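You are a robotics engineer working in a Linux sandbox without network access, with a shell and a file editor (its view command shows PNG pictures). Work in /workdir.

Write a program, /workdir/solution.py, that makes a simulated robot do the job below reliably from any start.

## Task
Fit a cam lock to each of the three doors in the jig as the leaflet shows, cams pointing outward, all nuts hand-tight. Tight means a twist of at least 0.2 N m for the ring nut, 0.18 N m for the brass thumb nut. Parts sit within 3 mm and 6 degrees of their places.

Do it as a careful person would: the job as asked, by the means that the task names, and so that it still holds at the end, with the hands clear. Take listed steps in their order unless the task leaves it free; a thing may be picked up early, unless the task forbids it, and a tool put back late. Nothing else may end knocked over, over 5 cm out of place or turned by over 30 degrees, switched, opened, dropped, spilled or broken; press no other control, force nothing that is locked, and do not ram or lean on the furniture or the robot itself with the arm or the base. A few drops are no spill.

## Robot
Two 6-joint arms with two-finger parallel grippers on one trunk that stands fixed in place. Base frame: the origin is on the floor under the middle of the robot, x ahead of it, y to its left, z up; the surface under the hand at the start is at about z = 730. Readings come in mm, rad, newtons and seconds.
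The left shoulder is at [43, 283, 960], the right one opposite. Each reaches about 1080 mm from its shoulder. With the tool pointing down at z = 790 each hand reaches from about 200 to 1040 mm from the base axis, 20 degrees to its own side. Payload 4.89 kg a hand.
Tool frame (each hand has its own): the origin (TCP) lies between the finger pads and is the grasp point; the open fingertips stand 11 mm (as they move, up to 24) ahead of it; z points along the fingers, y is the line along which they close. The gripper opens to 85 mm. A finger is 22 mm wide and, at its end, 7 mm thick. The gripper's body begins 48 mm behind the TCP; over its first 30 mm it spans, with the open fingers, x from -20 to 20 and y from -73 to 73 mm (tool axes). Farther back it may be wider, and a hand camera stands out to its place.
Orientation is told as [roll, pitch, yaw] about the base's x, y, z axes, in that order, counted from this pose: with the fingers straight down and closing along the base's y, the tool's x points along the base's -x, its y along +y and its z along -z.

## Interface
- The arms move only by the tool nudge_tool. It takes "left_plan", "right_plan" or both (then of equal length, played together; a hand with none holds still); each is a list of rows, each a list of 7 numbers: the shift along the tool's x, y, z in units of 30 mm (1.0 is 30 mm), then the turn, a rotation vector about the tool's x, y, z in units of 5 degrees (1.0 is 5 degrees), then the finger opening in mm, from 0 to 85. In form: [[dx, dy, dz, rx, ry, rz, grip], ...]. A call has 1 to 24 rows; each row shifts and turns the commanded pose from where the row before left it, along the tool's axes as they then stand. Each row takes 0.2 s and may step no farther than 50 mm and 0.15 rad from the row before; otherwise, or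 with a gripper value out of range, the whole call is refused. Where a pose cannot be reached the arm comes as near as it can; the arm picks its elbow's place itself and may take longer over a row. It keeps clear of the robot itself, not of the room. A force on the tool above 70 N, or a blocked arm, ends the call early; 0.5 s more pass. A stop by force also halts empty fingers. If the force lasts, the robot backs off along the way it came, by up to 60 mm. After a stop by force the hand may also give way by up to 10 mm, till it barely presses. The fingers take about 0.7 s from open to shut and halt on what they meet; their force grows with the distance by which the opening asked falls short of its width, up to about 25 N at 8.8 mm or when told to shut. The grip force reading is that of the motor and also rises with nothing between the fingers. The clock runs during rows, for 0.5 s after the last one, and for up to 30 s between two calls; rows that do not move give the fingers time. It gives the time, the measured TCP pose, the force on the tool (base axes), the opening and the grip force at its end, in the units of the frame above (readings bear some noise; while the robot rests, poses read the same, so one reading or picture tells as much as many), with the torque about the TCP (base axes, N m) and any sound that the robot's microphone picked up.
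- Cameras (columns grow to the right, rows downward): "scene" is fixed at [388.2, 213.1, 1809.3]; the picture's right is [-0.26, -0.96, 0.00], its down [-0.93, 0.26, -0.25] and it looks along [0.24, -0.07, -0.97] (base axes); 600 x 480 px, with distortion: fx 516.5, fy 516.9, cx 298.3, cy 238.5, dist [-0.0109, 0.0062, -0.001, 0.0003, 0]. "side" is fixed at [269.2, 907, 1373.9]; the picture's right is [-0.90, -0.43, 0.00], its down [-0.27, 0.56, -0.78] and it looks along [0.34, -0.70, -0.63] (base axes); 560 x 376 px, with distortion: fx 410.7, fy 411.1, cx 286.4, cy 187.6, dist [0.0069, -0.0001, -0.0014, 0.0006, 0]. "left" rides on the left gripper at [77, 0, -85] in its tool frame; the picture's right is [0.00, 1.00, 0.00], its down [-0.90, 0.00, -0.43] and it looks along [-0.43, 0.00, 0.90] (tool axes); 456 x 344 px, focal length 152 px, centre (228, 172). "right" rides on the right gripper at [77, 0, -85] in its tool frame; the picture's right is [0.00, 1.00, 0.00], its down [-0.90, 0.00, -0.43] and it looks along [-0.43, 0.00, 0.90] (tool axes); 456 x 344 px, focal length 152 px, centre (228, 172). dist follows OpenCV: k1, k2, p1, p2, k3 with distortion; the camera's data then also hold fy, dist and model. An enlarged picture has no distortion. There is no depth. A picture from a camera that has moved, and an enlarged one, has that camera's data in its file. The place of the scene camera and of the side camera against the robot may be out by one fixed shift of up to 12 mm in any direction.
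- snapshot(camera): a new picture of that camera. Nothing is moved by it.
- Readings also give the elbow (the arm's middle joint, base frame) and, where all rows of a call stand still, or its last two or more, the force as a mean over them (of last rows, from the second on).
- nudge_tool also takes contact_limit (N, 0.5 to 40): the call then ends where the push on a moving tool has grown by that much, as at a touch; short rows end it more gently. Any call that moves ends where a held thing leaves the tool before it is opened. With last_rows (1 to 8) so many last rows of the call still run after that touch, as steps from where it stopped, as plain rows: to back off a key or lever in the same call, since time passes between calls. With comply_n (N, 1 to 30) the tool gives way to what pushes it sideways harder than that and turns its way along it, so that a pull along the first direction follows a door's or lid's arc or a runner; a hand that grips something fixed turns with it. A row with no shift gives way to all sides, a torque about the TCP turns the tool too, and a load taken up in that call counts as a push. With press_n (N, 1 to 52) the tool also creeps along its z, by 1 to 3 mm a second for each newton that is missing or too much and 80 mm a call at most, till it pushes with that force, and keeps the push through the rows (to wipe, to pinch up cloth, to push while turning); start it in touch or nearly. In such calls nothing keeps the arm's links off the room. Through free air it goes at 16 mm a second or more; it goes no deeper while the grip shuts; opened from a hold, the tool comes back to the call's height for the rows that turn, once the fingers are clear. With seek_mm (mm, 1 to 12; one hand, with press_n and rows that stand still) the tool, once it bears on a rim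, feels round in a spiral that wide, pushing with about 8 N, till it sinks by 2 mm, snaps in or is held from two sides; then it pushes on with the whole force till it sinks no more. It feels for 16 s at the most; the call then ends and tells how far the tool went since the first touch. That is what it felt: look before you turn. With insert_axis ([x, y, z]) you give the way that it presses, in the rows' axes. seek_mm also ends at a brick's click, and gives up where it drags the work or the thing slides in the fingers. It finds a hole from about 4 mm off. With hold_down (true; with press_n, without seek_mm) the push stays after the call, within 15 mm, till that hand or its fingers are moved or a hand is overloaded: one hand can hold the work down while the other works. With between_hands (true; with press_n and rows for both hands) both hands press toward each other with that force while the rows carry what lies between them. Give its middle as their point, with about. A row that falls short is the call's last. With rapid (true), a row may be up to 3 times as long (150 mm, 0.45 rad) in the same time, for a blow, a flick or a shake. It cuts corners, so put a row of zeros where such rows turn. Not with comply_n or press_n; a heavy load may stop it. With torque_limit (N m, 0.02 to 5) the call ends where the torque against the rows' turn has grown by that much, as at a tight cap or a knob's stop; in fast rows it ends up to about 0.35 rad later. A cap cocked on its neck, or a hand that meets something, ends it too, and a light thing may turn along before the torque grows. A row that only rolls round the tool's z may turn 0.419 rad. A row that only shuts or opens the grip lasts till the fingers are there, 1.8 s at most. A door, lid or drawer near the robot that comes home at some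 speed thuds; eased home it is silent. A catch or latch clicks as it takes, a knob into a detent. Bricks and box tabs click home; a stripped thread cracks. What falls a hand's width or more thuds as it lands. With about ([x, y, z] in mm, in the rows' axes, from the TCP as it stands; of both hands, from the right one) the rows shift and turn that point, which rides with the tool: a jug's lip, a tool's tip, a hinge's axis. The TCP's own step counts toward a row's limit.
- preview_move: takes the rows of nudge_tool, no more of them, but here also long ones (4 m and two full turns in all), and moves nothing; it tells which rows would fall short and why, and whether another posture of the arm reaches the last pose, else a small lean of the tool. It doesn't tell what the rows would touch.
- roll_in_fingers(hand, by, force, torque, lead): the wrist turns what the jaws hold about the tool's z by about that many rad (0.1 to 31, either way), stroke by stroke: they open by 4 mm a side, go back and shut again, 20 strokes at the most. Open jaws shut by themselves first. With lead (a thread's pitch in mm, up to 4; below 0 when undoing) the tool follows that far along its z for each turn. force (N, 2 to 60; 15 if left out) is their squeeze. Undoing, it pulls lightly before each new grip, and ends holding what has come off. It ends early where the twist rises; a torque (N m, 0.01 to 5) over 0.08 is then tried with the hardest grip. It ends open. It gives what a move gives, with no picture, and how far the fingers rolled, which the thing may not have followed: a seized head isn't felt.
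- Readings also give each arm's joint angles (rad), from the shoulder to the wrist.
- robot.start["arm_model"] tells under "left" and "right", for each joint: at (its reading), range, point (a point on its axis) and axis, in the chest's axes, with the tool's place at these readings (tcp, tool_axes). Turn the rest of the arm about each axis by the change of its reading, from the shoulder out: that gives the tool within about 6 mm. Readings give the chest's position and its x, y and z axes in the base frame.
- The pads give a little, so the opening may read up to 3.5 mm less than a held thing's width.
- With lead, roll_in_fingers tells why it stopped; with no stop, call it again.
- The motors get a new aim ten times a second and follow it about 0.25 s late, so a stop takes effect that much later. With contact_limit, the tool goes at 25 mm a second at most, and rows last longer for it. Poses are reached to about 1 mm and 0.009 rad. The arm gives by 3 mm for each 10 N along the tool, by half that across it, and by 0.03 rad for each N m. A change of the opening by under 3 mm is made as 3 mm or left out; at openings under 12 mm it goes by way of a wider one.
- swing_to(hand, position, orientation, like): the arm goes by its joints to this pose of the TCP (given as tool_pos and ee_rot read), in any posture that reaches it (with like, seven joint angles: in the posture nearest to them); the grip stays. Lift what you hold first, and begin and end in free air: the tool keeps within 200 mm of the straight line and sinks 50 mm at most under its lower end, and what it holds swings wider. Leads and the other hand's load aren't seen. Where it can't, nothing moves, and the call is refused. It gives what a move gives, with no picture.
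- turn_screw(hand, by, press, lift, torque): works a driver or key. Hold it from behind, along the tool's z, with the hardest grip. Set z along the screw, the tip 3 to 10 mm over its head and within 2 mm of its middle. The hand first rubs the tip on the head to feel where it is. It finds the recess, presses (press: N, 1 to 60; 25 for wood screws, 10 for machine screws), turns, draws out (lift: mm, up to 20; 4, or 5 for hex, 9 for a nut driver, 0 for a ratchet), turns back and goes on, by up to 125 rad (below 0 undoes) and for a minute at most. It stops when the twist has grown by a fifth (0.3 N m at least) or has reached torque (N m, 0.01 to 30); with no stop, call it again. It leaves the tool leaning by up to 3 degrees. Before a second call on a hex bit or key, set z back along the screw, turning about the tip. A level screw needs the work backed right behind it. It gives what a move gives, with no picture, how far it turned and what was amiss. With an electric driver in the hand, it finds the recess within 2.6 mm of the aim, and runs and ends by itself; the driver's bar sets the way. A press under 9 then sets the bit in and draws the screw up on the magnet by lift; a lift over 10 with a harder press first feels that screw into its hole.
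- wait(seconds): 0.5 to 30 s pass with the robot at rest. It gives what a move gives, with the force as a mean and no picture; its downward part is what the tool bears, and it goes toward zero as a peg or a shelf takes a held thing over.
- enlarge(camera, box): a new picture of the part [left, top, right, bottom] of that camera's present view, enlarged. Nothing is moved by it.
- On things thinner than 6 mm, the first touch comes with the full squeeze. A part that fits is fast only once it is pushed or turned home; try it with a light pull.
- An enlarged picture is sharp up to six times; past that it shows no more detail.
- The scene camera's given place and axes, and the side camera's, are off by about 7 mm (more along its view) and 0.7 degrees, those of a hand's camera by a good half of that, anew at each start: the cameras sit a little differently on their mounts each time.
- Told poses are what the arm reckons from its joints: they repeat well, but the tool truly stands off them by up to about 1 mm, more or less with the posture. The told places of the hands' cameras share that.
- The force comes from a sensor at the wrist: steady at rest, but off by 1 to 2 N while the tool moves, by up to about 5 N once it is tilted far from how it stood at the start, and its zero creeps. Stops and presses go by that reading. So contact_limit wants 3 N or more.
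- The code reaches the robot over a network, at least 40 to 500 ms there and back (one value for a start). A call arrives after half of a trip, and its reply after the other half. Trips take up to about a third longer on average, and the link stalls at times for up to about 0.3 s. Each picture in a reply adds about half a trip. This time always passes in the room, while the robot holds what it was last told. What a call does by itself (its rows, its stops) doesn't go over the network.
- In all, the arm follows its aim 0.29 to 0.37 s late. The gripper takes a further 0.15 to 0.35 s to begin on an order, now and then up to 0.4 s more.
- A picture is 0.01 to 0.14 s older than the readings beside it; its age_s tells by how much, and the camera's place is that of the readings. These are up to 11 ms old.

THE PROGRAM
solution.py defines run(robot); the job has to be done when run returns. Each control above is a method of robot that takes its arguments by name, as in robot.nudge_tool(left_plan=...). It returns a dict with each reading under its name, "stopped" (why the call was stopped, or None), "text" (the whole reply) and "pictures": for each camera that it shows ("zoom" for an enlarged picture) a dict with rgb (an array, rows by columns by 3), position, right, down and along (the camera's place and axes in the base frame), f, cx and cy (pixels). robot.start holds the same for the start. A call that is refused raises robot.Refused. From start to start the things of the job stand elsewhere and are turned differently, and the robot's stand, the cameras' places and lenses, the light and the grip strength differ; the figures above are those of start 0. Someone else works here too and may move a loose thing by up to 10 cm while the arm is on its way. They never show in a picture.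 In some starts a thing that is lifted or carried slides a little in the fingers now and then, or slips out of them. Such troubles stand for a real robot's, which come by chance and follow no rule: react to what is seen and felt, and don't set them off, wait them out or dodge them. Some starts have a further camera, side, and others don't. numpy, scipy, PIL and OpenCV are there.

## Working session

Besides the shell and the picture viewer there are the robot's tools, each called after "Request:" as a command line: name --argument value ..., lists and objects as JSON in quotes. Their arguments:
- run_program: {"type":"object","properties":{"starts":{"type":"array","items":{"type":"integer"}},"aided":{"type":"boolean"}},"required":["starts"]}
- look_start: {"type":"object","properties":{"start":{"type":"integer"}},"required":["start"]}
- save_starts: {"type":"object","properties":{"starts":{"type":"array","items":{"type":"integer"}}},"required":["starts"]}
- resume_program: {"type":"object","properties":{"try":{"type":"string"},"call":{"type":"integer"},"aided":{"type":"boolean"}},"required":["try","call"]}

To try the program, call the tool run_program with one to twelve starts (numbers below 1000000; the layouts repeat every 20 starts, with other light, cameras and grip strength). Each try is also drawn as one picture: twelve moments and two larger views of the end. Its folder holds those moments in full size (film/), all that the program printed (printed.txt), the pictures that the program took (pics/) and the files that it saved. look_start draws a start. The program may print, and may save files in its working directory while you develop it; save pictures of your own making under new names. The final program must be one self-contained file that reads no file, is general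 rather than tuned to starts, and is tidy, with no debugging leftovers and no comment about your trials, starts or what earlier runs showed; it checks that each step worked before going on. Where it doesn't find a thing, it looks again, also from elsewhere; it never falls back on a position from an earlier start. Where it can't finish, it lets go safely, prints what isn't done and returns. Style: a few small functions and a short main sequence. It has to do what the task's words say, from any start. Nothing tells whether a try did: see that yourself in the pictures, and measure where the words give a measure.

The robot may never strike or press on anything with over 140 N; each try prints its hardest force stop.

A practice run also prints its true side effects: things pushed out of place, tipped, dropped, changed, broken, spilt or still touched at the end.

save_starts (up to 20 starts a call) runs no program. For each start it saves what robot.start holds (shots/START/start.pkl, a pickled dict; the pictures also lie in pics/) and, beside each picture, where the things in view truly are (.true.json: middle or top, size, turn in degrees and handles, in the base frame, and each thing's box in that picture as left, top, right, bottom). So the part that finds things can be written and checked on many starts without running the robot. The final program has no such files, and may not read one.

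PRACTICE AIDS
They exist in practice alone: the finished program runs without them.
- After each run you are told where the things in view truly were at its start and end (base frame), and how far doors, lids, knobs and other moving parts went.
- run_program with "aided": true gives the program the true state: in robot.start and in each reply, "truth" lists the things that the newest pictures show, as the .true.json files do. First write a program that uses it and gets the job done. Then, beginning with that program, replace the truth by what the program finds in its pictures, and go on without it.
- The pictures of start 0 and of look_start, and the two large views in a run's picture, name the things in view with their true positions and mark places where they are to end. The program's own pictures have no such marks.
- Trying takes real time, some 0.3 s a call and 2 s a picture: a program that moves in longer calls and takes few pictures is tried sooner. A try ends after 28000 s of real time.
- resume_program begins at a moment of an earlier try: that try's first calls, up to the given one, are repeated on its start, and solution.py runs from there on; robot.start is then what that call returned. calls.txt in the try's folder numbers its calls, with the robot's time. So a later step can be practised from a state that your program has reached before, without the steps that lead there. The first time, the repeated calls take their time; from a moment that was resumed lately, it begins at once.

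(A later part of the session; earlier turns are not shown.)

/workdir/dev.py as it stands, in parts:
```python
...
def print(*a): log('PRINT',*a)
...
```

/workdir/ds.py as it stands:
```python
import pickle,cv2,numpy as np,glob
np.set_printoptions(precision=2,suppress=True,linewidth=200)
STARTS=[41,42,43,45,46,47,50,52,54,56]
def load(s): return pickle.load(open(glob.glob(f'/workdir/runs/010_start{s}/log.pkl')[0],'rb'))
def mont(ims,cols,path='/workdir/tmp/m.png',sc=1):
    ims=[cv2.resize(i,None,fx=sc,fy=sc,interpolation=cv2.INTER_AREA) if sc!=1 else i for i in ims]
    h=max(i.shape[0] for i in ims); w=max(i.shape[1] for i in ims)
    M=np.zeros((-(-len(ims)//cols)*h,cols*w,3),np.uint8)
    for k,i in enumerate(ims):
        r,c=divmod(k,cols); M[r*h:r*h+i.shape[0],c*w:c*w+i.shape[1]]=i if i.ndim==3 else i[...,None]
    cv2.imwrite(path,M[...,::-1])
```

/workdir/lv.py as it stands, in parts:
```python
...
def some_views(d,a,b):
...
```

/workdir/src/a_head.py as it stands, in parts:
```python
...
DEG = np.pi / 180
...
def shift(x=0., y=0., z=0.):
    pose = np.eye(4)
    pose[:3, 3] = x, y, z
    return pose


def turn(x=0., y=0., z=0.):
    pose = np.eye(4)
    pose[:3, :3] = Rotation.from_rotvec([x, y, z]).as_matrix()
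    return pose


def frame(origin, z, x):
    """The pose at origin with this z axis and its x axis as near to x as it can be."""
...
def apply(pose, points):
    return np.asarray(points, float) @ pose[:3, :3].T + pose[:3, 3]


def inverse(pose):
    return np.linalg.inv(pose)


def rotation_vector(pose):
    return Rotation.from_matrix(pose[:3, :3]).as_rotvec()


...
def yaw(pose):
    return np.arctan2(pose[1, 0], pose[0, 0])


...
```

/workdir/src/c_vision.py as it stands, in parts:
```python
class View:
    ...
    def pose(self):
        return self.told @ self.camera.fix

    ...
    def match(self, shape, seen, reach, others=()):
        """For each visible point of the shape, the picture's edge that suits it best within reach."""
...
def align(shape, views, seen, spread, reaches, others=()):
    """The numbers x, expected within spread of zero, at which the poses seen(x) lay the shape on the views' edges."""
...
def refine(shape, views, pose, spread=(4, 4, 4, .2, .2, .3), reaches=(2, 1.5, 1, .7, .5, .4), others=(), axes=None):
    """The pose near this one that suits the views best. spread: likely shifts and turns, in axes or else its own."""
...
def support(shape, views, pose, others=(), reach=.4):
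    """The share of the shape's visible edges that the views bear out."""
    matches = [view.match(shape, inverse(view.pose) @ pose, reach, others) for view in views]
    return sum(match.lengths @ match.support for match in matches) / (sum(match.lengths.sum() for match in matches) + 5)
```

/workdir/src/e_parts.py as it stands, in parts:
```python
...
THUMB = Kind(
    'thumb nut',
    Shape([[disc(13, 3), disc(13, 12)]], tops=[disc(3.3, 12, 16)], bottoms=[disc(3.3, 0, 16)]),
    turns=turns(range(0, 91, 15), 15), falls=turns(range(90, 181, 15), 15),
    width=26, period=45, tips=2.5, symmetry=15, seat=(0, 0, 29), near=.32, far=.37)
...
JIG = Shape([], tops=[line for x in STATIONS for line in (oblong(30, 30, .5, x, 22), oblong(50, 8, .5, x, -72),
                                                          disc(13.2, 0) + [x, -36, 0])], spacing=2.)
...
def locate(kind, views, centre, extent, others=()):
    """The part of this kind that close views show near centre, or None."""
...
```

```bash
cd /workdir && cat src/h_nuts.py src/i_main.py; cat dev.py x4.py; cat rep.sh
```

```text
# ---------------------------------------------------------------- nuts

@dataclass
class Thread:
    pitch: float
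    length: float       # from where the nut takes to its seat
    torque: float       # to which it is tightened; the ring nut has to hold the barrel against the thumb nut's
    stiffness: float    # N m for each degree of tightening
    press: dict         # the push that keeps the barrel from turning with the nut


THREADS = {RING: Thread(1.5, 9, .42, .035, {'press_n': 15}), THUMB: Thread(1., 6, .26, .014, {})}
BARREL_LEAD = 2 * DEG       # tightening the nuts takes the barrel a little way clockwise


def twist(arm):
    return float(arm.read('ft_torque')[2])


def regrip(arm, kind, centre, roll):
    """Open the fingers, turn them by whole flats to just over this roll and shut them at centre. Gives the idle twist."""
    arm.set_grip(kind.width + 12)
    arm.spin((roll - arm.roll(arm.tool)) // -(kind.period * DEG) * -kind.period * DEG)
    arm.go(frame(centre, -UP, arm.tool[:3, 0]))
    idle = twist(arm)
    arm.set_grip(0)
    if not -3 < arm.width - kind.width < 4.5:
        raise Failed(f'the fingers did not close on the {kind.name}')
    return idle


def run_down(arm, kind, end, left):
    """Turn the gripped nut, stroke by stroke, down what is left of its thread, till it meets its seat with the TCP at end."""
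    thread = THREADS[kind]
    for _ in range(11):
        before = arm.roll(arm.tool)
        stopped = arm.spin(160 * DEG - before, .23, press_n=4, torque_limit=.08)
        left -= thread.pitch * (arm.roll(arm.tool) - before) / (2 * np.pi)
        if stopped and left < 2:
            return
        regrip(arm, kind, end + max(left, 0) * UP, -165 * DEG)
    raise Failed(f'the {kind.name} does not take')


def barrel_error(bench, arm, station):
    """By how much the barrel in the gripped ring nut stands anticlockwise of its place."""
    seat, ring = (bench.seat(kind, station) for kind in (BARREL, RING))
    barrel = bench.fitted[station][BARREL]
    views = [arm.camera.look(apply(seat, 30 * UP), 20)]
    others = bench.hiding(barrel) + RING.shape.planes(frame(ring[:3, 3], UP, arm.tool[:3, 1]))
    guesses = [frame(barrel.pose[:3, 3], UP, seat[:3, 0]) @ spin for spin in level(range(-24, 25, 8))]
    pose, _ = best_fit(BARREL.shape, views, guesses, others, spread=(1, 1, .3, .003, .003, .1), reaches=(2, 1.5, 1, .7, .5, .4))
    barrel.pose = pose @ turn(z=square_turn(views[0], pose))
    return wrap(yaw(barrel.pose) - yaw(seat), np.pi)


def straighten_barrel(bench, arm, station):
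    """Loosen the gripped ring nut, which then takes the barrel along, and turn the barrel straight."""
    arm.spin(-28 * DEG, .1, rest=2)
    for _ in range(5):
        error = barrel_error(bench, arm, station) - BARREL_LEAD
        if abs(error) < 1.2 * DEG:
            break
        arm.spin(error, .1, rest=2)


def tighten(arm, kind, idle):
    """Tighten the gripped nut in small steps, to its torque or nearly so if the fingers begin to give."""
    thread = THREADS[kind]
    arm.play([], rest=3, **thread.press)
    for _ in range(22):
        share = (twist(arm) - idle) / thread.torque
        if share > (.8 if arm.width > kind.width + .7 else 1):
            return
        arm.spin(np.clip((1.05 - share) * thread.torque / thread.stiffness, 1.5, 7) * DEG, **thread.press)
    raise Failed(f'the {kind.name} does not get tight')


def screw_down(bench, arm, station):
    """Screw the gripped nut hand-tight, with the barrel straight."""
    kind, arm.part = arm.part.kind, None
    seat = bench.seat(kind, station)
    end = np.r_[arm.tool[:2, 3], seat[2, 3] + kind.tips + fingertip(kind.width)]
    run_down(arm, kind, end, min(height_over(arm, seat), THREADS[kind].length))
    for leeway in (2.5, 3, 3.5, 4, 4.5):
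        idle = regrip(arm, kind, end, -70 * DEG)
        if kind is RING:
            straighten_barrel(bench, arm, station)
        tighten(arm, kind, idle)
        arm.set_grip(kind.width + 12)
        arm.move(shift(z=5) @ arm.tool)
        if kind is THUMB or abs(barrel_error(bench, arm, station) - DEG) < leeway * DEG:
            return
    raise Failed('the barrel does not stay straight')


# ---------------------------------------------------------------- the job

def fitter_for(bench, station):
    """The arm at work if it reaches the station well, else the nearer one."""
    seat = bench.seat(BARREL, station)[:3, 3]
    return min(bench.arms, key=lambda arm: max(arm.effort(seat), 765) + (arm is not bench.working))


def look_at_station(bench, kind, station):
    """The part of this kind that lies on or over its seat, or None."""
    arm = fitter_for(bench, station)
    middle = apply(bench.seat(kind, station), kind.shape.middle) + 6 * UP
    views = bench.close_views(arm, middle, kind.shape.radius + 16, arm.roll(arm.tool))
    part = locate(kind, views, middle, (8, 8, 12), bench.hiding(None, middle))
    if part and kind is DOOR:
        part.hue = bench.hues[station]
    return part


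def make_safe(bench):
    """Put down what is held, open the fingers and lift them clear."""
    arm = bench.working
    if arm and arm.part and arm.width > arm.part.kind.width - 3:
        put_down(bench, arm)
    elif arm:
        with contextlib.suppress(Failed):       # the arm may be at the end of its reach
            let_go(arm, max(arm.grip, arm.width + 10, 30))


def take_again(bench, part):
    """Grip a nut that is already on its thread."""
    arm = bench.working
    grasp = plan_grasp(bench, arm, part, part.kind.period, [0])
    if not grasp:
        raise Failed(f'there is no way to grip the {part.kind.name}')
    bench.loose.append(part)
    pick_up(bench, arm, part, grasp, [])


def recover(bench, kind, station):
    """After a mishap, see where things are. Gives the part if it has come to its seat, or a nut to its thread."""
    make_safe(bench)
    part = look_at_station(bench, kind, station)
    if part and sits(bench, part, station, THREADS[kind].length if kind in THREADS else 0):
        return part
    bench.survey([part] if part else [])
    return None


def fit(bench, kind, station, begun):
    """Bring a part of this kind to its seat, or go on with the one that is begun, and see that it is there."""
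    if not begun:
        mount(bench, fetch(bench, kind, station), station)
    elif kind in THREADS:
        take_again(bench, begun)
    if kind in THREADS:
        screw_down(bench, bench.working, station)
    let_go(bench.working, kind.width + 12)
    part = look_at_station(bench, kind, station)
    if not (part and sits(bench, part, station)):
        raise Failed(f'the {kind.name} is not on its seat')
    bench.fitted[station][kind] = part


def check_cams(bench):
    """See that tightening has left each cam pointing outward."""
    for station, stack in enumerate(bench.fitted):
        cam = stack[CAM]
        views = bench.close_views(fitter_for(bench, station), cam.middle, 45)
        cam.pose, backing = best_fit(CAM.shape, views, [bench.seat(CAM, station)], bench.hiding(cam),
                                     spread=(2, 2, .5, .01, .01, .2))
        if backing < CAM.near or not sits(bench, cam, station):
            del stack[CAM]
    if undone(bench):
        raise Failed('a cam does not point outward')


def undone(bench, stations=range(3)):
    """The steps that remain, in the order of the leaflet."""
    return [(kind, station) for kind in (BARREL, DOOR, RING, CAM, THUMB) for station in stations
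            if kind not in bench.fitted[station]]


def assemble(bench):
    """Take the steps in turn, and try again where one goes wrong."""
    stations = sorted(range(3), key=lambda station: -bench.arms[0].effort(bench.seat(BARREL, station)[:3, 3]))
    mishaps, troubled = collections.Counter(), False
    while undone(bench):
        step = undone(bench, stations)[0]
        try:
            fit(bench, *step, recover(bench, *step) if troubled else None)
            troubled = False
        except Failed as trouble:
            mishaps[step], troubled = mishaps[step] + 1, True
            if mishaps[step] == 12:
                raise
            print(f'Trying again: {trouble}.')


def run(robot):
    bench = Bench(robot)
    try:
        bench.get_bearings()
        assemble(bench)
        check_cams(bench)
        bench.use(None)
        print('All three locks are fitted.')
    except (Failed, robot.Refused) as trouble:
        print(f'Stopped: {trouble}. Not done:', ', '.join(f'{kind.name} {station + 1}' for kind, station in undone(bench)))
        with contextlib.suppress(Failed, robot.Refused):
            make_safe(bench)
            bench.use(None)

# ======== DEV ========
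import pickle, time, traceback, os, sys, builtins
def print(*a): log('PRINT',*a)
np.set_printoptions(precision=2,suppress=True,linewidth=220)
OUT=open('out.txt','w'); CALLS=[0]; CLOCK=[0]; TRUTH={}; VIEWS=[]; G={}
def log(*a):
    builtins.print('%d %.0f'%(CALLS[0],CLOCK[0]),*[round(float(x),2) if isinstance(x,(float,np.floating)) else x for x in a],file=OUT,flush=True)
def pp(T): return '%s t%.1f y%.1f'%(T[:3,3].round(1),tilt(T)/DEG,yaw(T)/DEG)
def extra(r): return [l for l in r['text'].split('\n') if l.strip() and not l.startswith(('left_','right_','chest','clock','left joints','right joints'))]
class Spy:
    def __init__(s,robot): s._r=robot; s.start=robot.start; s.Refused=robot.Refused
    def __getattr__(s,name):
        f=getattr(s._r,name)
        def g(**kw):
            CALLS[0]+=1; r=f(**kw); CLOCK[0]=r.get('clock',CLOCK[0])
            if r.get('truth'): TRUTH['last']=r['truth']
            x=[l.replace("the force on the tool changed by as much as was asked; the commanded pose now lies on the row's line, as far along as the tool got",'CONTACT') for l in extra(r)]
            if name not in('enlarge','snapshot') and (x or name!='nudge_tool'): log('  >',name,{k:v for k,v in kw.items() if 'plan' not in k},x)
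            return r
        return g
def truth_near(kind,P):
    name={'lock barrel':'barrel','door':'pigeon'}.get(kind.name,kind.name)
    T=[t for t in TRUTH.get('last',[]) if name in t['name']]
    if not T: return None
    t=min(T,key=lambda t:distance(t['centre'],P)); return 'true d%s y%s t%s'%((np.array(t['centre'])-P).round(1),t['yaw'],t['tilt'])
def ppp(p): return '%s %s t%.1f y%.1f | %s'%(p.kind.name,p.middle.round(1),tilt(p.pose)/DEG,yaw(p.pose)/DEG,truth_near(p.kind,p.middle))
def state(arm): return '%s F%s T%s w%.1f/%.0f'%(arm.tool[:3,3],arm.read('wrist_force'),arm.read('ft_torque'),arm.width,arm.read('grasp_force'))
KINDS={k.name:k for k in (BARREL,DOOR,RING,CAM,THUMB)}
def pk(p): return p and (p.kind.name,p.pose,p.hue)
def upk(t): return t and Part(KINDS[t[0]],t[1],t[2])
def save_state(b,name):
    pickle.dump(dict(jig=b.jig,hues=b.hues,table=b.table,fixtures=b.fixtures,working=b.working and b.working.side,call=CALLS[0],start=G['start'],
        loose=[pk(p) for p in b.loose],fitted=[[pk(p) for p in st.values()] for st in b.fitted],arms=[(a.reply,a.grip,pk(a.part),a.held) for a in b.arms],
        cams=[(c.fix,c.mounts) for c in [b.scene]+[a.camera for a in b.arms]]),open('state_%d.pkl'%CALLS[0],'wb'))
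    log('STATE',name)
def begin(robot,path=None):
    robot=Spy(robot); d=path and pickle.load(open(path,'rb'))
    if d: robot.start=d['start']
    G['start']={k:v for k,v in robot.start.items() if k!='truth'}; b=G['bench']=Bench(robot)
    if d:
        b.jig,b.hues,b.table,b.fixtures=d['jig'],d['hues'],d['table'],d['fixtures']; CALLS[0]=d['call']
        b.working={a.side:a for a in b.arms}.get(d['working']); b.loose=[upk(t) for t in d['loose']]
        b.fitted=[{KINDS[t[0]]:upk(t) for t in st} for st in d['fitted']]
        for a,(r,g,p,h) in zip(b.arms,d['arms']): a.reply,a.grip,a.part,a.held=r,g,upk(p),h
        for c,(f,m) in zip([b.scene]+[a.camera for a in b.arms],d['cams']): c.fix,c.mounts=f,m
    return b
def after(owner,name,note):
    f=getattr(owner,name) if owner else globals()[name]
    def g(*a,**k):
        r=f(*a,**k); note(r,*a,**k); return r
    setattr(owner,name,g) if owner else globals().__setitem__(name,g)
def _look(v,cam,point,radius):
    pickle.dump(dict(call=CALLS[0],cam=cam.name,told=v.told,fix=cam.fix,f=v.f,centre=v.centre,blinds=v.blinds,point=point,tool=cam.carrier,
        png=cv2.imencode('.png',v.rgb)[1],by=sys._getframe(2).f_code.co_name,truth=TRUTH.get('last')),VIEWFILE); VIEWFILE.flush()
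VIEWFILE=open('views.pkl','wb'); after(Camera,'look',_look)
after(None,'best_fit',lambda r,*a,**k:G.setdefault('fits',[]).append(round(float(r[1]),2)))
def fits(n=3): f=G.get('fits',[])[-n:]; G['fits']=[]; return f
after(None,'locate',lambda r,kind,*a,**k:log('locate',ppp(r) if r else kind.name+' NONE',fits(1)))
after(None,'plan_grasp',lambda r,b,arm,part,*a,**k:log('plan',arm.side,r and 'open %d lean %.0f slant %.0f roll %.0f tip %s'%(r.opening,180-tilt(r.tool)/DEG,180-tilt(part.pose@r.tool)/DEG,arm.roll(part.pose@r.tool)/DEG,apply(r.tool,[0,0,fingertip(part.kind.width)]).round(1))))
after(None,'pick_up',lambda r,b,arm,*a:(log('picked',state(arm)),G.__setitem__('held',arm.held)))
after(None,'check_hold',lambda r,arm:log('hold',apply(arm.held,arm.part.kind.shape.middle)-apply(G.get('held',arm.held),arm.part.kind.shape.middle),rotation_vector(arm.held@inverse(G.get('held',arm.held)))/DEG,fits(2),'w',arm.width))
after(None,'put_down',lambda r,b,arm:log('put down',ppp(b.loose[-1])))
after(None,'sight_seat',lambda r,b,arm,st:log('seat',*['%s y%.1f'%((T-b.seat(arm.part.kind,st))[:3,3],wrap(yaw(T)-yaw(b.jig))/DEG) for T in r],fits(1)))
after(None,'mount',lambda r,b,arm,st:log('mounted, gap',height_over(arm,b.seat(arm.part.kind,st)),state(arm)))
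def _survey(r,b,*a):
    TRUTH['last']=b.robot.snapshot(camera='scene').get('truth') or []
    bad=[]
    for p in b.loose:
        T=[t for t in TRUTH['last'] if {'lock barrel':'barrel','door':'pigeon'}.get(p.kind.name,p.kind.name) in t['name']]
        if T and min(distance(t['centre'][:2],p.middle[:2]) for t in T)>6: bad.append(ppp(p))
    log('survey',len(b.loose),'missing',[k.name for k in b.missing()],'bad',bad)
after(Bench,'survey',_survey)
def stack(b,st,cam):
    T=b.robot.snapshot(camera=cam).get('truth') or []
    jig=[t for t in T if 'jig' in t['name']]; y0=jig[0]['yaw'] if jig else yaw(b.jig)/DEG
    P=b.seat(BARREL,st)[:3,3]
    T={t['name'].split()[-1] if 'nut' not in t['name'] else t['name'].split()[0]:t for t in T if distance(t['centre'][:2],P[:2])<45}
    return ' '.join('%s z%.0f y%.0f%s'%(k,t['centre'][2],wrap(t['yaw']-y0,180 if k=='barrel' else 360),' t%d'%t['tilt'] if t['tilt'] else '') for k,t in T.items() if k!='jig')
def _spin(r,arm,angle,*a,**k):
    if arm.grip==0: log('spin %.0f'%(angle/DEG),'z%.1f'%arm.tool[2,3],'F',arm.read('wrist_force'),'T%.2f w%.1f'%(twist(arm),arm.width))
after(Arm,'spin',_spin)
after(None,'barrel_error',lambda r,b,arm,st:log('barrel err',r/DEG,fits(1),truth_near(BARREL,b.fitted[st][BARREL].middle),'jig %.1f'%(yaw(b.jig)/DEG)))
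after(None,'tighten',lambda r,arm,kind,idle:log('TIGHT',kind.name,twist(arm)-idle,arm.width,arm.read('grasp_force')))
after(Bench,'get_bearings',lambda r,b:(G.__setitem__('bench',b),save_state(b,'bearings')))
_fit=fit
def fit(b,kind,st,begun):
    log('=====',kind.name,st,begun and 'begun'); _fit(b,kind,st,begun); log('DONE',kind.name,st,stack(b,st,b.working.side)); save_state(b,'done')
after(None,'plan_shove',lambda r,b,arm,part:log('shove plan',arm.side,r and [pp(x) for x in r[:2]]))
after(None,'shove',lambda r,b,arm,part,*a:log('shoved',ppp(part)))
_run=run
def run(robot):
    G['start']={k:v for k,v in robot.start.items() if k!='truth'}
    try:
        _run(Spy(robot))
        for st in range(3 if 'bench' in G else 0): log('END',st,stack(G['bench'],st,'scene'))
    except Exception: log(traceback.format_exc())
#!/bin/bash
# rep.sh RUN : the notable lines of each try
for d in /workdir/runs/$1*; do echo "== $(basename $d) $(tail -1 $d/calls.txt | cut -d' ' -f1-2)"; awk '/=====/{h=$4" "$5" "$6; next} /PRINT|Error|Trace|survey.*(missing \[.+\] |bad \[.+\])|thud|crack|blocked|out of reach/{print "["h"]", $0}' $d/out.txt | sed 's/; the commanded.*//; s/PRINT //; s/Trying again: //; s/(.* hand): //' | cut -c1-${2:-130} | head -${3:-12}
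grep END $d/out.txt | python3 -c "
import sys,re
print('  END',' | '.join(' '.join(m[0][0]+m[1][1:]+('' if m[0] in('ring','brass') else '/'+m[2])+m[3].strip() for m in sorted(re.findall(r'(\w+) z(\d+) y(\S+)( t\d+)?',l))) for l in sys.stdin))"; done
```

```bash
cd /workdir && cat lv.py vw.py vt.py off.py; ls runs/030_start140 | head -40; head -30 runs/030_start140/out.txt | cut -c1-200
```

```text
from vw import *
def some_views(d,a,b):
    out=[]
    with open(glob.glob(f'/workdir/runs/{d}*/views.pkl')[0],'rb') as f:
        while True:
            try: e=pickle.load(f)
            except EOFError: break
            if e['call']>b: break
            if e['call']>=a: out.append(mk(e))
    return out
from vt import *
def load_views(d):
    out=[]
    with open(glob.glob(f'/workdir/runs/{d}*/views.pkl')[0] if '/' not in d else d,'rb') as f:
        while True:
            try: out.append(pickle.load(f))
            except EOFError: return out
def mk(e):
    c=Cam(e['cam']); c.fix=e['fix']; T=e['told']
    v=View(dict(rgb=cv2.imdecode(e['png'],1),f=e['f'],cx=e['centre'][0]+.5,cy=e['centre'][1]+.5,position=T[:3,3],along=T[:3,2],right=T[:3,0]),c)
    v.blinds=e['blinds']; v.P=e['point']; v.e=e; return v
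def between(E,a,b): return [mk(e) for e in E if a<=e['call']<=b]
import sys,time,types,importlib
from ds import *
exec(''.join(open(f).read() for f in sorted(glob.glob('/workdir/src/*.py'))))
class Cam:
    def __init__(s,name): s.name,s.fix,s.arm=name,np.eye(4),None
    def told(s,p): return picture_pose(p)
class FakeArm:
    def __init__(s,e): s.tool,s.width=e['tool'],e['w']
    blinds=Arm.blinds
def views(L,tag,cams,name=None):
    out=[]
    for e in L:
        if e['tag']==tag and (name is None or e['cam']==name):
            c=cams[e['cam']]; c.arm=FakeArm(e) if e['tool'] is not None else None
            v=View(e['pic'],c); v.P=e['P']; out.append(v)
    return out
def draw(v,shape,pose,im=None,col=(0,255,0),others=()):
    im=v.rgb.copy() if im is None else im
    m=v.match(shape,inverse(v.pose)@pose,.4,others)
    for u,s in zip(v.project(apply(pose,m.points)),m.support):
        cv2.circle(im,(int(u[0]*16),int(u[1]*16)),12,col if s>.3 else (255,0,0),-1,cv2.LINE_AA,4)
    return im
FIX=pickle.load(open('/workdir/tmp/fix.pkl','rb'))
def setup(s):
    L=load(s); cams={n:Cam(n) for n in('scene','left','right')}
    for n in cams: cams[n].fix=FIX[s][n]
    return L,cams,FIX[s]['J']
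from vw import *
import os
os.chdir('/workdir/tmp'); _p=print
exec(open('/workdir/dev.py').read().replace("def print(*a): log('PRINT',*a)","")); OUT=sys.stdout; os.chdir('/workdir')
class Dummy: start=None; Refused=Exception
def offline(path): return begin(Dummy,glob.glob('/workdir/runs/'+path)[0])
def relief_im(b,c,r=150,m=1):
    h=b.relief(m).heights; i,j=(c[:2]-Relief.CORNER).astype(int)
    return cv2.resize(cv2.applyColorMap(np.clip((h[i-r:i+r,j-r:j+r][::-1,::-1]-b.table)*3,0,255).astype(np.uint8),cv2.COLORMAP_TURBO)[...,::-1],None,fx=2,fy=2,interpolation=0)
calls.txt
film
film.png
out.txt
pics
printed.txt
solution.py
state_118.pkl
state_257.pkl
state_332.pkl
state_405.pkl
state_437.pkl
state_47.pkl
state_521.pkl
state_607.pkl
state_691.pkl
state_721.pkl
state_807.pkl
state_83.pkl
state_838.pkl
state_915.pkl
state_993.pkl
views.pkl
46 89 survey 15 missing [] bad []
47 89 STATE bearings
47 89 ===== lock barrel 2 None
53 115 locate lock barrel [780.4 -83.7 758.6] t0.3 y34.1 | true d[-0.4 -0.3  1.4] y34.0 t0 [0.28]
53 115 plan right open 28 lean 0 slant 0 roll 71 tip [0. 0. 7.]
61 134 picked [779.8 -83.8 768.4] F[ 0.  -0.7  0. ] T[0.06 0.03 0.01] w16.0/43
66 145 seat [-0.91  1.94 -0.54] y-0.0 [-0.91  1.94 -0.54] y-0.0 []
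68 150 hold [ 0.02 -0.19 -0.03] [-0.01 -0.15  0.  ] [0.44, 0.45] w 16.0
74 167   > nudge_tool {'contact_limit': 4} ['stopped in row 15 (right hand): CONTACT']
74 167 mounted, gap -0.17 [716.8 142.3 776.7] F[ 0.1 -0.7 -0.5] T[0.09 0.   0.02] w16.0/43
82 179 locate lock barrel [716.6 143.1 766.6] t0.9 y12.3 | true d[ 0.4 -1.1  1.4] y-172.0 t0 [0.27]
83 179 DONE lock barrel 2 barrel z768 y-1
83 179 STATE done
83 179 ===== lock barrel 1 None
89 192 locate lock barrel [759.8   2.  759.1] t0.3 y132.1 | true d[ 0.2 -0.   0.9] y132.0 t0 [0.32]
89 192 plan right open 28 lean 0 slant 0 roll -20 tip [0. 0. 7.]
97 208 picked [759.7   2.  768.4] F[ 0.3 -0.4  0.3] T[0.06 0.07 0.04] w16.0/43
101 214 seat [-0.05  0.28 -0.47] y-0.1 [-0.05  0.28 -0.47] y-0.1 []
103 217 hold [ 0.02 -0.08 -0.02] [-0.01 -0.03 -0.  ] [0.45, 0.45] w 16.0
109 234   > nudge_tool {'contact_limit': 4} ['stopped in row 15 (right hand): CONTACT']
109 234 mounted, gap 0.11 [618.4 126.5 776.5] F[ 0.5 -0.9  0.8] T[0.11 0.07 0.04] w16.0/43
117 245 locate lock barrel [618.2 126.4 766.9] t0.3 y9.4 | true d[0.8 0.6 1.1] y-171.0 t0 [0.32]
118 245 DONE lock barrel 1 barrel z768 y0
118 245 STATE done
118 245 ===== lock barrel 0 None
124 255 locate lock barrel NONE [0.22]
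124 255 PRINT Trying again: the lock barrel is not where it was seen.
132 268 locate lock barrel NONE [0.14]
175 331 locate lock barrel [698.   66.6 736.8] t100.4 y25.2 | true d[0.  0.4 1.2] y-79.0 t100 [0.31]
176 331 survey 13 missing [] bad []
```

```bash
cd /workdir && cat > t50.py <<'E'
import pickle,glob,numpy as np,os
from scipy.spatial.transform import Rotation
np.set_printoptions(precision=2,suppress=True,linewidth=200)
for d in sorted(glob.glob('runs/029_*')+glob.glob('runs/030_*')):
    fs=sorted(glob.glob(d+'/state_*.pkl'),key=lambda f:int(f.split('_')[-1][:-4]))
    if not fs: continue
    s=pickle.load(open(fs[0],'rb'))
    print(d[5:],'jig',s['jig'][:3,3].round(0),*['| %s %s'%(f[:3,3].round(1),np.degrees(Rotation.from_matrix(f[:3,:3]).as_rotvec()).round(2)) for f,m in s['cams'][1:]])
E
python3 t50.py
```

```text
029_start125 jig [631. 169. 750.] | [ 1.3 -1.9  2.4] [-0.3  -0.16  0.19] | [ 3.2 -0.5 -1.1] [-0.29 -0.06 -0.26]
029_start126 jig [565. 201. 750.] | [ 1.3 -5.8  2.8] [ 0.3  -0.1   0.22] | [1.3 2.1 0.6] [-0.28  0.13 -0.11]
029_start127 jig [717. 210. 750.] | [-7.   1.1 -8.8] [-0.25 -0.08 -0.33] | [ 1.4 -0.4 -4.2] [ 0.07  0.21 -0.27]
029_start128 jig [555. 195. 750.] | [ 0.8 -3.6  1.1] [-0.37  0.01 -0.47] | [ 1.2  3.7 -9.9] [ 0.01 -0.47  0.05]
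029_start129 jig [674.  43. 750.] | [-2.1  1.5 -7.6] [-0.01  0.22 -0.11] | [1.8 1.2 2.2] [ 0.26  0.14 -0.6 ]
029_start130 jig [717.  60. 750.] | [-1.   4.1 -0. ] [-0.16 -0.12  0.39] | [ 4.  -2.   2.3] [-0.1   0.04  0.2 ]
029_start131 jig [643. 155. 750.] | [-1.1 -0.8  2.1] [0.06 0.24 0.37] | [-4.4 -3.2 -3.2] [0.31 0.09 0.13]
029_start132 jig [617.  60. 750.] | [ 0.5 -1.6 -1.9] [ 0.38  0.09 -0.16] | [ 2.3 -1.1 -1.6] [ 0.18  0.16 -0.01]
029_start133 jig [644. 214. 750.] | [-2.8 -0.2  9.3] [ 0.06 -0.03 -0.11] | [1.7 2.3 3.2] [-0.17 -0.06 -0.3 ]
029_start134 jig [646. 220. 750.] | [-1.3 -0.4  0.7] [ 0.17 -0.15  0.22] | [-3.  -0.2 -4.7] [ 0.09 -0.15  0.6 ]
029_start135 jig [617. 160. 750.] | [ 0.9 -1.  -9.9] [ 0.22  0.04 -0.22] | [ 1.3  2.9 -0.5] [0.12 0.08 0.4 ]
029_start136 jig [561. 149. 750.] | [-1.6 -1.1  1.2] [-0.12 -0.02 -0.12] | [-0.6  1.3 -4.5] [-0.18  0.14 -0.27]
030_start137 jig [610. 166. 750.] | [-3.2 -1.5  7.1] [ 0.18  0.21 -0.28] | [-1.7 -1.6 -4.9] [ 0.14  0.15 -0.05]
030_start138 jig [634. 163. 750.] | [-0.9 -0.3  0. ] [ 0.14  0.42 -0.17] | [-0.8 -3.  -0. ] [-0.13  0.3   0.22]
030_start139 jig [717. 160. 750.] | [-2.7  0.  -2.3] [ 0.13  0.07 -0.18] | [ 0.9 -2.3 -4.5] [-0.09  0.21  0.12]
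030_start140 jig [613. 161. 749.] | [ 0.5 -1.8  1.5] [ 0.38 -0.05  0.48] | [ -2.5   0.5 -15.7] [ 0.15 -0.04  0.59]
030_start141 jig [629. 194. 750.] | [ 2.4 -2.2  0.3] [-0.31  0.02  0.44] | [-1.3 -2.7  7.1] [ 0.1  -0.    1.05]
030_start142 jig [668. 210. 750.] | [3.2 2.4 3.7] [ 0.18  0.19 -0.03] | [-0.2 -0.3 -6. ] [-0.29  0.36 -0.08]
030_start143 jig [668. 160. 749.] | [ 1.2  2.9 -4.2] [ 0.07 -0.46  1.16] | [ 1.6  0.  -1.3] [-0.39  0.12  0.12]
030_start144 jig [666. 210. 750.] | [ 0.8 -1.7  1.8] [-0.03  0.24 -0.62] | [-1.6  0.5  0.4] [ 0.16 -0.14  0.09]
030_start146 jig [565. 201. 750.] | [-0.8 -1.4 -6. ] [ 0.1  -0.04 -0.48] | [-2.2  2.7  5. ] [-0.17  0.33 -0.09]
030_start149 jig [674.  43. 750.] | [-0.1 -2.6 -6.5] [ 0.29  0.38 -0.44] | [ 0.7  1.7 -4.5] [ 0.02 -0.07  0.11]
030_start155 jig [616. 161. 749.] | [ 7.4 -1.   2.8] [ 0.35 -0.1   0.84] | [-4.4 -0.5  0.7] [-0.15 -0.61  0.  ]
030_start156 jig [561. 150. 750.] | [ 1.6 -0.   0.2] [ 0.44  0.2  -0.29] | [-0.2  0.9 -2.5] [ 0.17  0.02 -0.35]
```

```bash
cd /workdir && cat > t51.py <<'E'
from lv import *
import sys
def calviews(d):
    V=some_views(d,0,60)
    return {n:[v for v in V if v.e['by']=='calibrate' and v.e['cam']==n] for n in ('right','left')}
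def fitjig(views,fix,J):
    for v in views: v.camera.fix=fix
    return refine(JIG,views,J,(3,3,3,.001,.001,.01),(3,2,1.5,1,.7,.5,.4))
if __name__=='__main__':
  for d in sys.argv[1:]:
    fs=sorted(glob.glob('runs/'+d+'/state_*.pkl'),key=lambda f:int(f.split('_')[-1][:-4])); s=pickle.load(open(fs[0],'rb'))
    C=calviews(d)
    for n,(fix,_) in zip(('right','left'),s['cams'][1:]):
        V=C[n]; J=fitjig(V,fix,s['jig'])
        print(d,n,fix[:3,3].round(1),(rotation_vector(fix)/DEG).round(2),'J',J[:3,3].round(1),round(yaw(J)/DEG,2),'sup %.2f'%support(JIG,V,J),[round(support(JIG,[v],J),2) for v in V])
E
OMP_NUM_THREADS=1 python3 t51.py 030_start140 030_start141 030_start143 030_start155 030_start139 030_start142 029_start135 029_start128
```

```text
030_start140 right [ 0.5 -1.8  1.5] [ 0.38 -0.05  0.48] J [613.  161.3 748.8] 8.48 sup 0.63 [np.float64(0.57), np.float64(0.61), np.float64(0.69), np.float64(0.6), np.float64(0.61), np.float64(0.65), np.float64(0.67)]
030_start140 left [ -2.5   0.5 -15.7] [ 0.15 -0.04  0.59] J [612.9 161.6 749.9] 8.57 sup 0.69 [np.float64(0.64), np.float64(0.73), np.float64(0.71), np.float64(0.67), np.float64(0.65), np.float64(0.68), np.float64(0.72)]
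030_start141 right [ 2.4 -2.2  0.3] [-0.31  0.02  0.44] J [629.  194.5 749.5] -178.63 sup 0.80 [np.float64(0.76), np.float64(0.82), np.float64(0.79), np.float64(0.73), np.float64(0.8), np.float64(0.82), np.float64(0.85)]
030_start141 left [-1.3 -2.7  7.1] [ 0.1  -0.    1.05] J [628.5 194.2 749.8] -178.94 sup 0.72 [np.float64(0.65), np.float64(0.78), np.float64(0.7), np.float64(0.71), np.float64(0.69), np.float64(0.72), np.float64(0.77)]
030_start143 right [ 1.2  2.9 -4.2] [ 0.07 -0.46  1.16] J [669.  159.2 748.7] -90.94 sup 0.64 [np.float64(0.61), np.float64(0.74), np.float64(0.66), np.float64(0.58), np.float64(0.54), np.float64(0.7), np.float64(0.7)]
030_start143 left [ 1.6  0.  -1.3] [-0.39  0.12  0.12] J [666.6 160.5 750.3] -89.94 sup 0.64 [np.float64(0.63), np.float64(0.63), np.float64(0.66), np.float64(0.63), np.float64(0.65), np.float64(0.66), np.float64(0.57)]
030_start155 right [ 7.4 -1.   2.8] [ 0.35 -0.1   0.84] J [616.5 160.9 748.8] -90.11 sup 0.72 [np.float64(0.67), np.float64(0.79), np.float64(0.77), np.float64(0.73), np.float64(0.69), np.float64(0.79), np.float64(0.67)]
030_start155 left [-4.4 -0.5  0.7] [-0.15 -0.61  0.  ] J [616.4 160.2 749.2] -90.26 sup 0.72 [np.float64(0.68), np.float64(0.71), np.float64(0.79), np.float64(0.69), np.float64(0.72), np.float64(0.78), np.float64(0.72)]
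030_start139 right [-2.7  0.  -2.3] [ 0.13  0.07 -0.18] J [716.8 160.3 749.6] -90.02 sup 0.72 [np.float64(0.67), np.float64(0.75), np.float64(0.77), np.float64(0.73), np.float64(0.66), np.float64(0.76), np.float64(0.74)]
030_start139 left [ 0.9 -2.3 -4.5] [-0.09  0.21  0.12] J [718.  159.6 749.7] -89.64 sup 0.70 [np.float64(0.67), np.float64(0.69), np.float64(0.75), np.float64(0.67), np.float64(0.71), np.float64(0.74), np.float64(0.69)]
030_start142 right [3.2 2.4 3.7] [ 0.18  0.19 -0.03] J [667.3 210.1 749.6] -89.82 sup 0.71 [np.float64(0.66), np.float64(0.73), np.float64(0.73), np.float64(0.73), np.float64(0.69), np.float64(0.74), np.float64(0.71)]
030_start142 left [-0.2 -0.3 -6. ] [-0.29  0.36 -0.08] J [667.8 209.7 749.7] -89.88 sup 0.69 [np.float64(0.64), np.float64(0.69), np.float64(0.75), np.float64(0.65), np.float64(0.73), np.float64(0.74), np.float64(0.68)]
029_start135 right [ 0.9 -1.  -9.9] [ 0.22  0.04 -0.22] J [617.1 160.5 750.1] -89.73 sup 0.74 [np.float64(0.68), np.float64(0.75), np.float64(0.79), np.float64(0.75), np.float64(0.7), np.float64(0.79), np.float64(0.76)]
029_start135 left [ 1.3  2.9 -0.5] [0.12 0.08 0.4 ] J [616.8 159.9 750. ] -90.04 sup 0.72 [np.float64(0.67), np.float64(0.72), np.float64(0.79), np.float64(0.68), np.float64(0.71), np.float64(0.79), np.float64(0.74)]
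029_start128 right [ 0.8 -3.6  1.1] [-0.37  0.01 -0.47] J [554.3 195.1 749.4] -154.64 sup 0.79 [np.float64(0.74), np.float64(0.81), np.float64(0.8), np.float64(0.76), np.float64(0.75), np.float64(0.81), np.float64(0.82)]
029_start128 left [ 1.2  3.7 -9.9] [ 0.01 -0.47  0.05] J [554.8 194.9 749.9] -154.73 sup 0.77 [np.float64(0.68), np.float64(0.84), np.float64(0.83), np.float64(0.81), np.float64(0.73), np.float64(0.83), np.float64(0.78)]
```

```bash
cd /workdir; awk '$1>=990 && $1<=1130' runs/030_start140/out.txt | cut -c1-190 | head -40; cat t47.py
```

```text
992 2050 locate thumb nut [618.8 127.1 784.9] t0.6 y-4.2 | true d[ 0.2 -0.1  0.1] y-39.0 t0 [0.35]
993 2050 DONE thumb nut 1 barrel z768 y-1 door z756 y-1 cam z775 y-1 brass z785 y-48 ring z765 y40
993 2050 STATE done
993 2050 ===== thumb nut 0 None
999 2060 locate thumb nut NONE [0.31]
999 2060 PRINT Trying again: the thumb nut is not where it was seen.
1007 2072 locate thumb nut NONE [0.19]
1047 2113 locate thumb nut NONE [0.3]
1054 2128 locate thumb nut [618.5 127.4 784.7] t2.2 y-0.5 | true d[ 0.5 -0.4  0.3] y-39.0 t0 [0.39]
1055 2128 survey 1 missing [] bad []
1055 2128 ===== thumb nut 0 None
1061 2136 locate thumb nut [618.6 127.  784.8] t0.6 y-4.4 | true d[ 0.4 -0.   0.2] y-39.0 t0 [0.33]
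1061 2136 plan left open 38 lean 0 slant 1 roll -11 tip [0.  0.  2.5]
1068 2150 picked [618.8 127.3 804.8] F[-0.1  0.5  0.5] T[-0.06 -0.02  0.03] w25.9/43
1072 2155 seat [ 0.18 -0.58  0.  ] y0.0 [ 0.18 -0.58  0.  ] y0.0 [0.34]
1074 2160 PRINT Trying again: the left arm did not get there.
1076 2164   > nudge_tool {} ['stops so far: 1, the hardest at 84 N', 'stopped in row 2 (left hand): the force on the tool passed its limit at 84 N (the readings are from after the stop); the
1076 2164 PRINT Trying again: the left arm was stopped in row 2 (left hand): the force on the tool passed its limit at 84 N (the readings are from after the stop).
1077 2167   > nudge_tool {} ['stops so far: 2, the hardest at 84 N', 'stopped in row 7 (left hand): the force on the tool passed its limit at 70 N (the readings are from after the stop); the
1077 2167 PRINT Trying again: the left arm was stopped in row 7 (left hand): the force on the tool passed its limit at 70 N (the readings are from after the stop).
1078 2171   > nudge_tool {} ['stops so far: 2, the hardest at 84 N']
1079 2172   > nudge_tool {} ['stops so far: 2, the hardest at 84 N']
1079 2172 PRINT Trying again: the left arm did not get there.
1080 2175   > nudge_tool {} ['stops so far: 3, the hardest at 85 N', 'stopped in row 7 (left hand): the force on the tool passed its limit at 85 N (the readings are from after the stop); the
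1080 2175 PRINT Trying again: the left arm was stopped in row 7 (left hand): the force on the tool passed its limit at 85 N (the readings are from after the stop).
1081 2179   > nudge_tool {} ['stops so far: 3, the hardest at 85 N']
1082 2180   > nudge_tool {} ['stops so far: 3, the hardest at 85 N']
1082 2180 PRINT Trying again: the left arm did not get there.
1083 2183   > nudge_tool {} ['stops so far: 4, the hardest at 85 N', 'stopped in row 6 (left hand): the force on the tool passed its limit at 70 N (the readings are from after the stop); the
1083 2183 PRINT Trying again: the left arm was stopped in row 6 (left hand): the force on the tool passed its limit at 70 N (the readings are from after the stop).
1084 2187   > nudge_tool {} ['stops so far: 4, the hardest at 85 N']
1085 2188   > nudge_tool {} ['stops so far: 4, the hardest at 85 N']
1085 2188 PRINT Trying again: the left arm did not get there.
1086 2192   > nudge_tool {} ['stops so far: 5, the hardest at 95 N', 'stopped in row 7 (left hand): the force on the tool passed its limit at 95 N (the readings are from after the stop); the
1086 2192 PRINT Trying again: the left arm was stopped in row 7 (left hand): the force on the tool passed its limit at 95 N (the readings are from after the stop).
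1087 2195   > nudge_tool {} ['stops so far: 6, the hardest at 95 N', 'stopped in row 7 (left hand): the force on the tool passed its limit at 70 N (the readings are from after the stop); the
1087 2195 PRINT Trying again: the left arm was stopped in row 7 (left hand): the force on the tool passed its limit at 70 N (the readings are from after the stop).
1088 2198   > nudge_tool {} ['stops so far: 7, the hardest at 95 N', 'stopped in row 7 (left hand): the force on the tool passed its limit at 70 N (the readings are from after the stop); the
1088 2198 PRINT Stopped: the left arm was stopped in row 7 (left hand): the force on the tool passed its limit at 70 N (the readings are from after the stop). Not done: thumb nut 1
1089 2201   > nudge_tool {} ['stops so far: 7, the hardest at 95 N']
from lv import *
V=some_views('030_start140',994,999)
THUMB.near=0
p=locate(THUMB,V,V[0].P,(20,20,14)); print(p.middle,[round(support(THUMB.shape,[v],p.pose),2) for v in V],[v.floor for v in V])
cv2.imwrite('tmp/a.png',np.vstack([np.hstack([v.rgb for v in V]),np.hstack([draw(v,THUMB.shape,p.pose) for v in V])])[...,::-1])
```

```bash
cd /workdir && grep -h locate runs/030_start140/out.txt | cut -c1-150 | head -50
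```

```text
53 115 locate lock barrel [780.4 -83.7 758.6] t0.3 y34.1 | true d[-0.4 -0.3  1.4] y34.0 t0 [0.28]
82 179 locate lock barrel [716.6 143.1 766.6] t0.9 y12.3 | true d[ 0.4 -1.1  1.4] y-172.0 t0 [0.27]
89 192 locate lock barrel [759.8   2.  759.1] t0.3 y132.1 | true d[ 0.2 -0.   0.9] y132.0 t0 [0.32]
117 245 locate lock barrel [618.2 126.4 766.9] t0.3 y9.4 | true d[0.8 0.6 1.1] y-171.0 t0 [0.32]
124 255 locate lock barrel NONE [0.22]
132 268 locate lock barrel NONE [0.14]
175 331 locate lock barrel [698.   66.6 736.8] t100.4 y25.2 | true d[0.  0.4 1.2] y-79.0 t100 [0.31]
182 340 locate lock barrel [698.4  66.9 736.4] t100.7 y23.8 | true d[-0.4  0.1  1.6] y-79.0 t100 [0.27]
200 379 locate lock barrel [468.5  19.5 735.4] t97.8 y-62.2 | true d[0.5 0.5 2.6] y-76.0 t100 [0.26]
214 410 locate lock barrel [469.3  20.  737.6] t102.2 y-90.7 | true d[ 0.7 -1.   0.4] y-75.0 t100 [0.23]
232 449 locate lock barrel [439.4  21.1 752.4] t0.2 y131.8 | true d[ 0.6 -0.1 -0.4] y135.0 t0 [0.35]
256 498 locate lock barrel [519.1 111.  768.5] t0.9 y11.3 | true d[ 0.9 -1.  -0.5] y-169.0 t0 [0.34]
263 509 locate door [656.2 607.6 751.4] t1.6 y-103.2 | true d[ 0.8 -0.6  0.6] y-103.0 t0 [0.46]
284 553 locate door NONE [0.17]
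301 579 locate door [480.6 280.8 733. ] t0.8 y-60.2 | true d[-0.6 -0.8  3. ] y-60.0 t0 [0.57]
331 633 locate door [711.5 177.7 754.5] t0.1 y8.3 | true d[0.5 0.3 1.5] y9.0 t0 [0.49]
338 644 locate door [617.8 436.2 750.8] t0.4 y-103.2 | true d[ 0.2 -0.2  1.2] y-103.0 t0 [0.58]
362 691 locate door NONE [0.15]
378 716 locate door [479.4 279.8 733.1] t0.4 y-59.9 | true d[-0.4 -0.8  2.9] y-59.0 t0 [0.61]
404 766 locate door [612.5 161.8 754. ] t1.0 y8.5 | true d[ 0.5 -0.8  2. ] y9.0 t0 [0.48]
411 777 locate door [637.2 521.6 750.3] t2.3 y-103.1 | true d[ 0.8 -0.6  1.7] y-103.0 t0 [0.57]
436 827 locate door [513.9 147.4 754.1] t1.4 y8.3 | true d[ 0.1 -1.4  1.9] y9.0 t0 [0.45]
443 839 locate ring nut [567.5 -91.2 743. ] t2.2 y50.1 | true d[ 0.5 -0.8 -1. ] y-70.0 t0 [0.44]
443 839 locate thumb nut [ 571.3 -141.6  743.8] t1.0 y-2.8 | true d[ 0.7 -0.4  0.2] y-90.0 t0 [0.39]
520 1019 locate ring nut [717.2 142.8 764.8] t3.8 y7.7 | true d[0.8 0.2 0.2] y7.0 t0 [0.42]
527 1029 locate ring nut [626.6 -79.8 742.1] t2.2 y29.3 | true d[ 0.4 -0.2 -0.1] y-90.0 t0 [0.33]
606 1220 locate ring nut [618.8 126.5 764.4] t4.0 y50.1 | true d[ 0.2 -0.5  0.6] y50.0 t0 [0.41]
613 1229 locate ring nut [ 626.7 -141.8  742.6] t1.0 y29.5 | true d[ 0.3 -0.2 -0.6] y-90.0 t0 [0.35]
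690 1411 locate ring nut [520.  110.8 764.8] t3.2 y47.5 | true d[ 1.  -0.8  0.2] y-13.0 t0 [0.43]
697 1421 locate cam [695.8 -17.7 748. ] t2.7 y-91.0 | true d[ 0.2 -0.3  1. ] y-90.0 t0 [0.4]
720 1464 locate cam [719.8 129.3 774.7] t6.1 y9.0 | true d[ 0.2 -1.3  0.3] y9.0 t2 [0.44]
727 1475 locate cam [696.9 -79.5 747.6] t5.3 y-91.1 | true d[-0.9 -0.5  1.4] y-90.0 t0 [0.41]
759 1531 locate cam [621.2 112.2 773.9] t11.9 y10.2 | true d[ 0.8 -0.2  0.1] y10.0 t10 [0.43]
767 1543 locate cam [621.1 112.5 773.7] t11.6 y9.5 | true d[ 0.9 -0.5  0.3] y10.0 t10 [0.46]
781 1565 locate cam [621.6 112.3 773.4] t10.5 y9.6 | true d[ 0.4 -0.3  0.6] y10.0 t10 [0.4]
806 1610 locate cam [621.2 111.4 774. ] t3.6 y7.8 | true d[-0.2  0.6  1. ] y9.0 t2 [0.46]
813 1620 locate cam [ 696.7 -141.9  748. ] t0.4 y-90.4 | true d[-0.7 -0.1  1. ] y-90.0 t0 [0.41]
837 1664 locate cam [521.7  96.8 774.9] t6.6 y7.6 | true d[ 0.3 -0.8  0.1] y8.0 t2 [0.46]
844 1675 locate thumb nut [564.1  30.2 738. ] t18.9 y-1.2 | true d[-0.1 -0.2 -0. ] y11.0 t18 [0.35]
844 1675 locate thumb nut [570.9 -17.4 743.6] t1.2 y0.2 | true d[ 1.1 -0.6  0.4] y-90.0 t0 [0.35]
914 1860 locate thumb nut [717.4 142.8 784.7] t0.4 y-5.7 | true d[-0.4  0.2  0.3] y130.0 t0 [0.33]
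921 1869 locate thumb nut [571.7 -17.9 744.1] t1.3 y1.7 | true d[ 0.3 -0.1 -0.1] y-90.0 t0 [0.32]
992 2050 locate thumb nut [618.8 127.1 784.9] t0.6 y-4.2 | true d[ 0.2 -0.1  0.1] y-39.0 t0 [0.35]
999 2060 locate thumb nut NONE [0.31]
1007 2072 locate thumb nut NONE [0.19]
1047 2113 locate thumb nut NONE [0.3]
1054 2128 locate thumb nut [618.5 127.4 784.7] t2.2 y-0.5 | true d[ 0.5 -0.4  0.3] y-39.0 t0 [0.39]
1061 2136 locate thumb nut [618.6 127.  784.8] t0.6 y-4.4 | true d[ 0.4 -0.   0.2] y-39.0 t0 [0.33]
```

```bash
cd /workdir && cat > t52.py <<'E'
from lv import *
np.set_printoptions(precision=2,suppress=True,linewidth=200)
def loose_fit(shape,V,pose,s=.5,others=()):
    cams=[inverse(v.pose) for v in V]; pivot=frame(apply(pose,shape.middle),pose[:3,2],pose[:3,0]); rest=inverse(pivot)@pose
    def seen(x): 
        p=pivot@shift(*x[:3])@turn(*x[3:6])@rest
        return [shift(*x[6+2*k:8+2*k])@c@p for k,c in enumerate(cams)]
    x=align(shape,V,seen,(4,4,4,.2,.2,.3)+(s,)*(2*len(V)),(2,1.5,1,.7,.5,.4),others)
    M=[v.match(shape,S,.4,others) for v,S in zip(V,seen(x))]
    return x,[round(float(m.lengths@m.support/m.lengths.sum()),2) for m in M]
if __name__=='__main__':
  for a,b in((994,999),(916,921),(839,844),(1056,1061)):
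    V=some_views('030_start140',a,b); THUMB.near=0
    p=locate(THUMB,V,V[0].P,(20,20,14)); print(a,V[0].e['cam'],p.middle,[round(float(support(THUMB.shape,[v],p.pose)),2) for v in V],[round(float(v.floor),1) for v in V],[t['centre'] for t in V[0].e['truth'] if 'thumb' in t['name']])
    x,s=loose_fit(THUMB.shape,V,p.pose); print('   ',x[:3],x[6:],s)
E
OMP_NUM_THREADS=1 python3 t52.py
```

```text
994 left [ 571.7  -141.98  744.14] [0.15, 0.62, 0.17] [2.5, 2.6, 2.7] [[619.0, 127.0, 785.0], [717.0, 143.0, 785.0], [572.0, -142.0, 744.0]]
    [0.16 0.28 0.07] [ 0.23 -0.67 -0.33  0.    0.22  0.67] [0.68, 0.64, 0.72]
916 left [571.71 -17.94 744.1 ] [0.13, 0.52, 0.35] [2.5, 2.6, 2.6] [[572.0, -18.0, 744.0], [717.0, 143.0, 785.0], [572.0, -142.0, 744.0]]
    [0.01 0.29 0.18] [ 0.2  -0.67 -0.23  0.01  0.18  0.65] [0.67, 0.65, 0.7]
839 left [564.14  30.19 738.03] [0.16, 0.66, 0.19] [2.7, 2.8, 2.8] [[572.0, -18.0, 744.0], [564.0, 30.0, 738.0], [572.0, -142.0, 744.0]]
    [ 0.21  0.24 -0.14] [ 0.27 -0.54 -0.27 -0.07  0.14  0.63] [0.52, 0.69, 0.64]
1056 left [618.62 127.06 784.81] [0.17, 0.65, 0.17] [3.3, 3.1, 2.9] [[619.0, 127.0, 785.0], [717.0, 143.0, 785.0], [572.0, -142.0, 744.0]]
    [-0.03  0.3   0.24] [ 0.24  0.7  -0.29 -0.02  0.21 -0.68] [0.68, 0.68, 0.53]
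```

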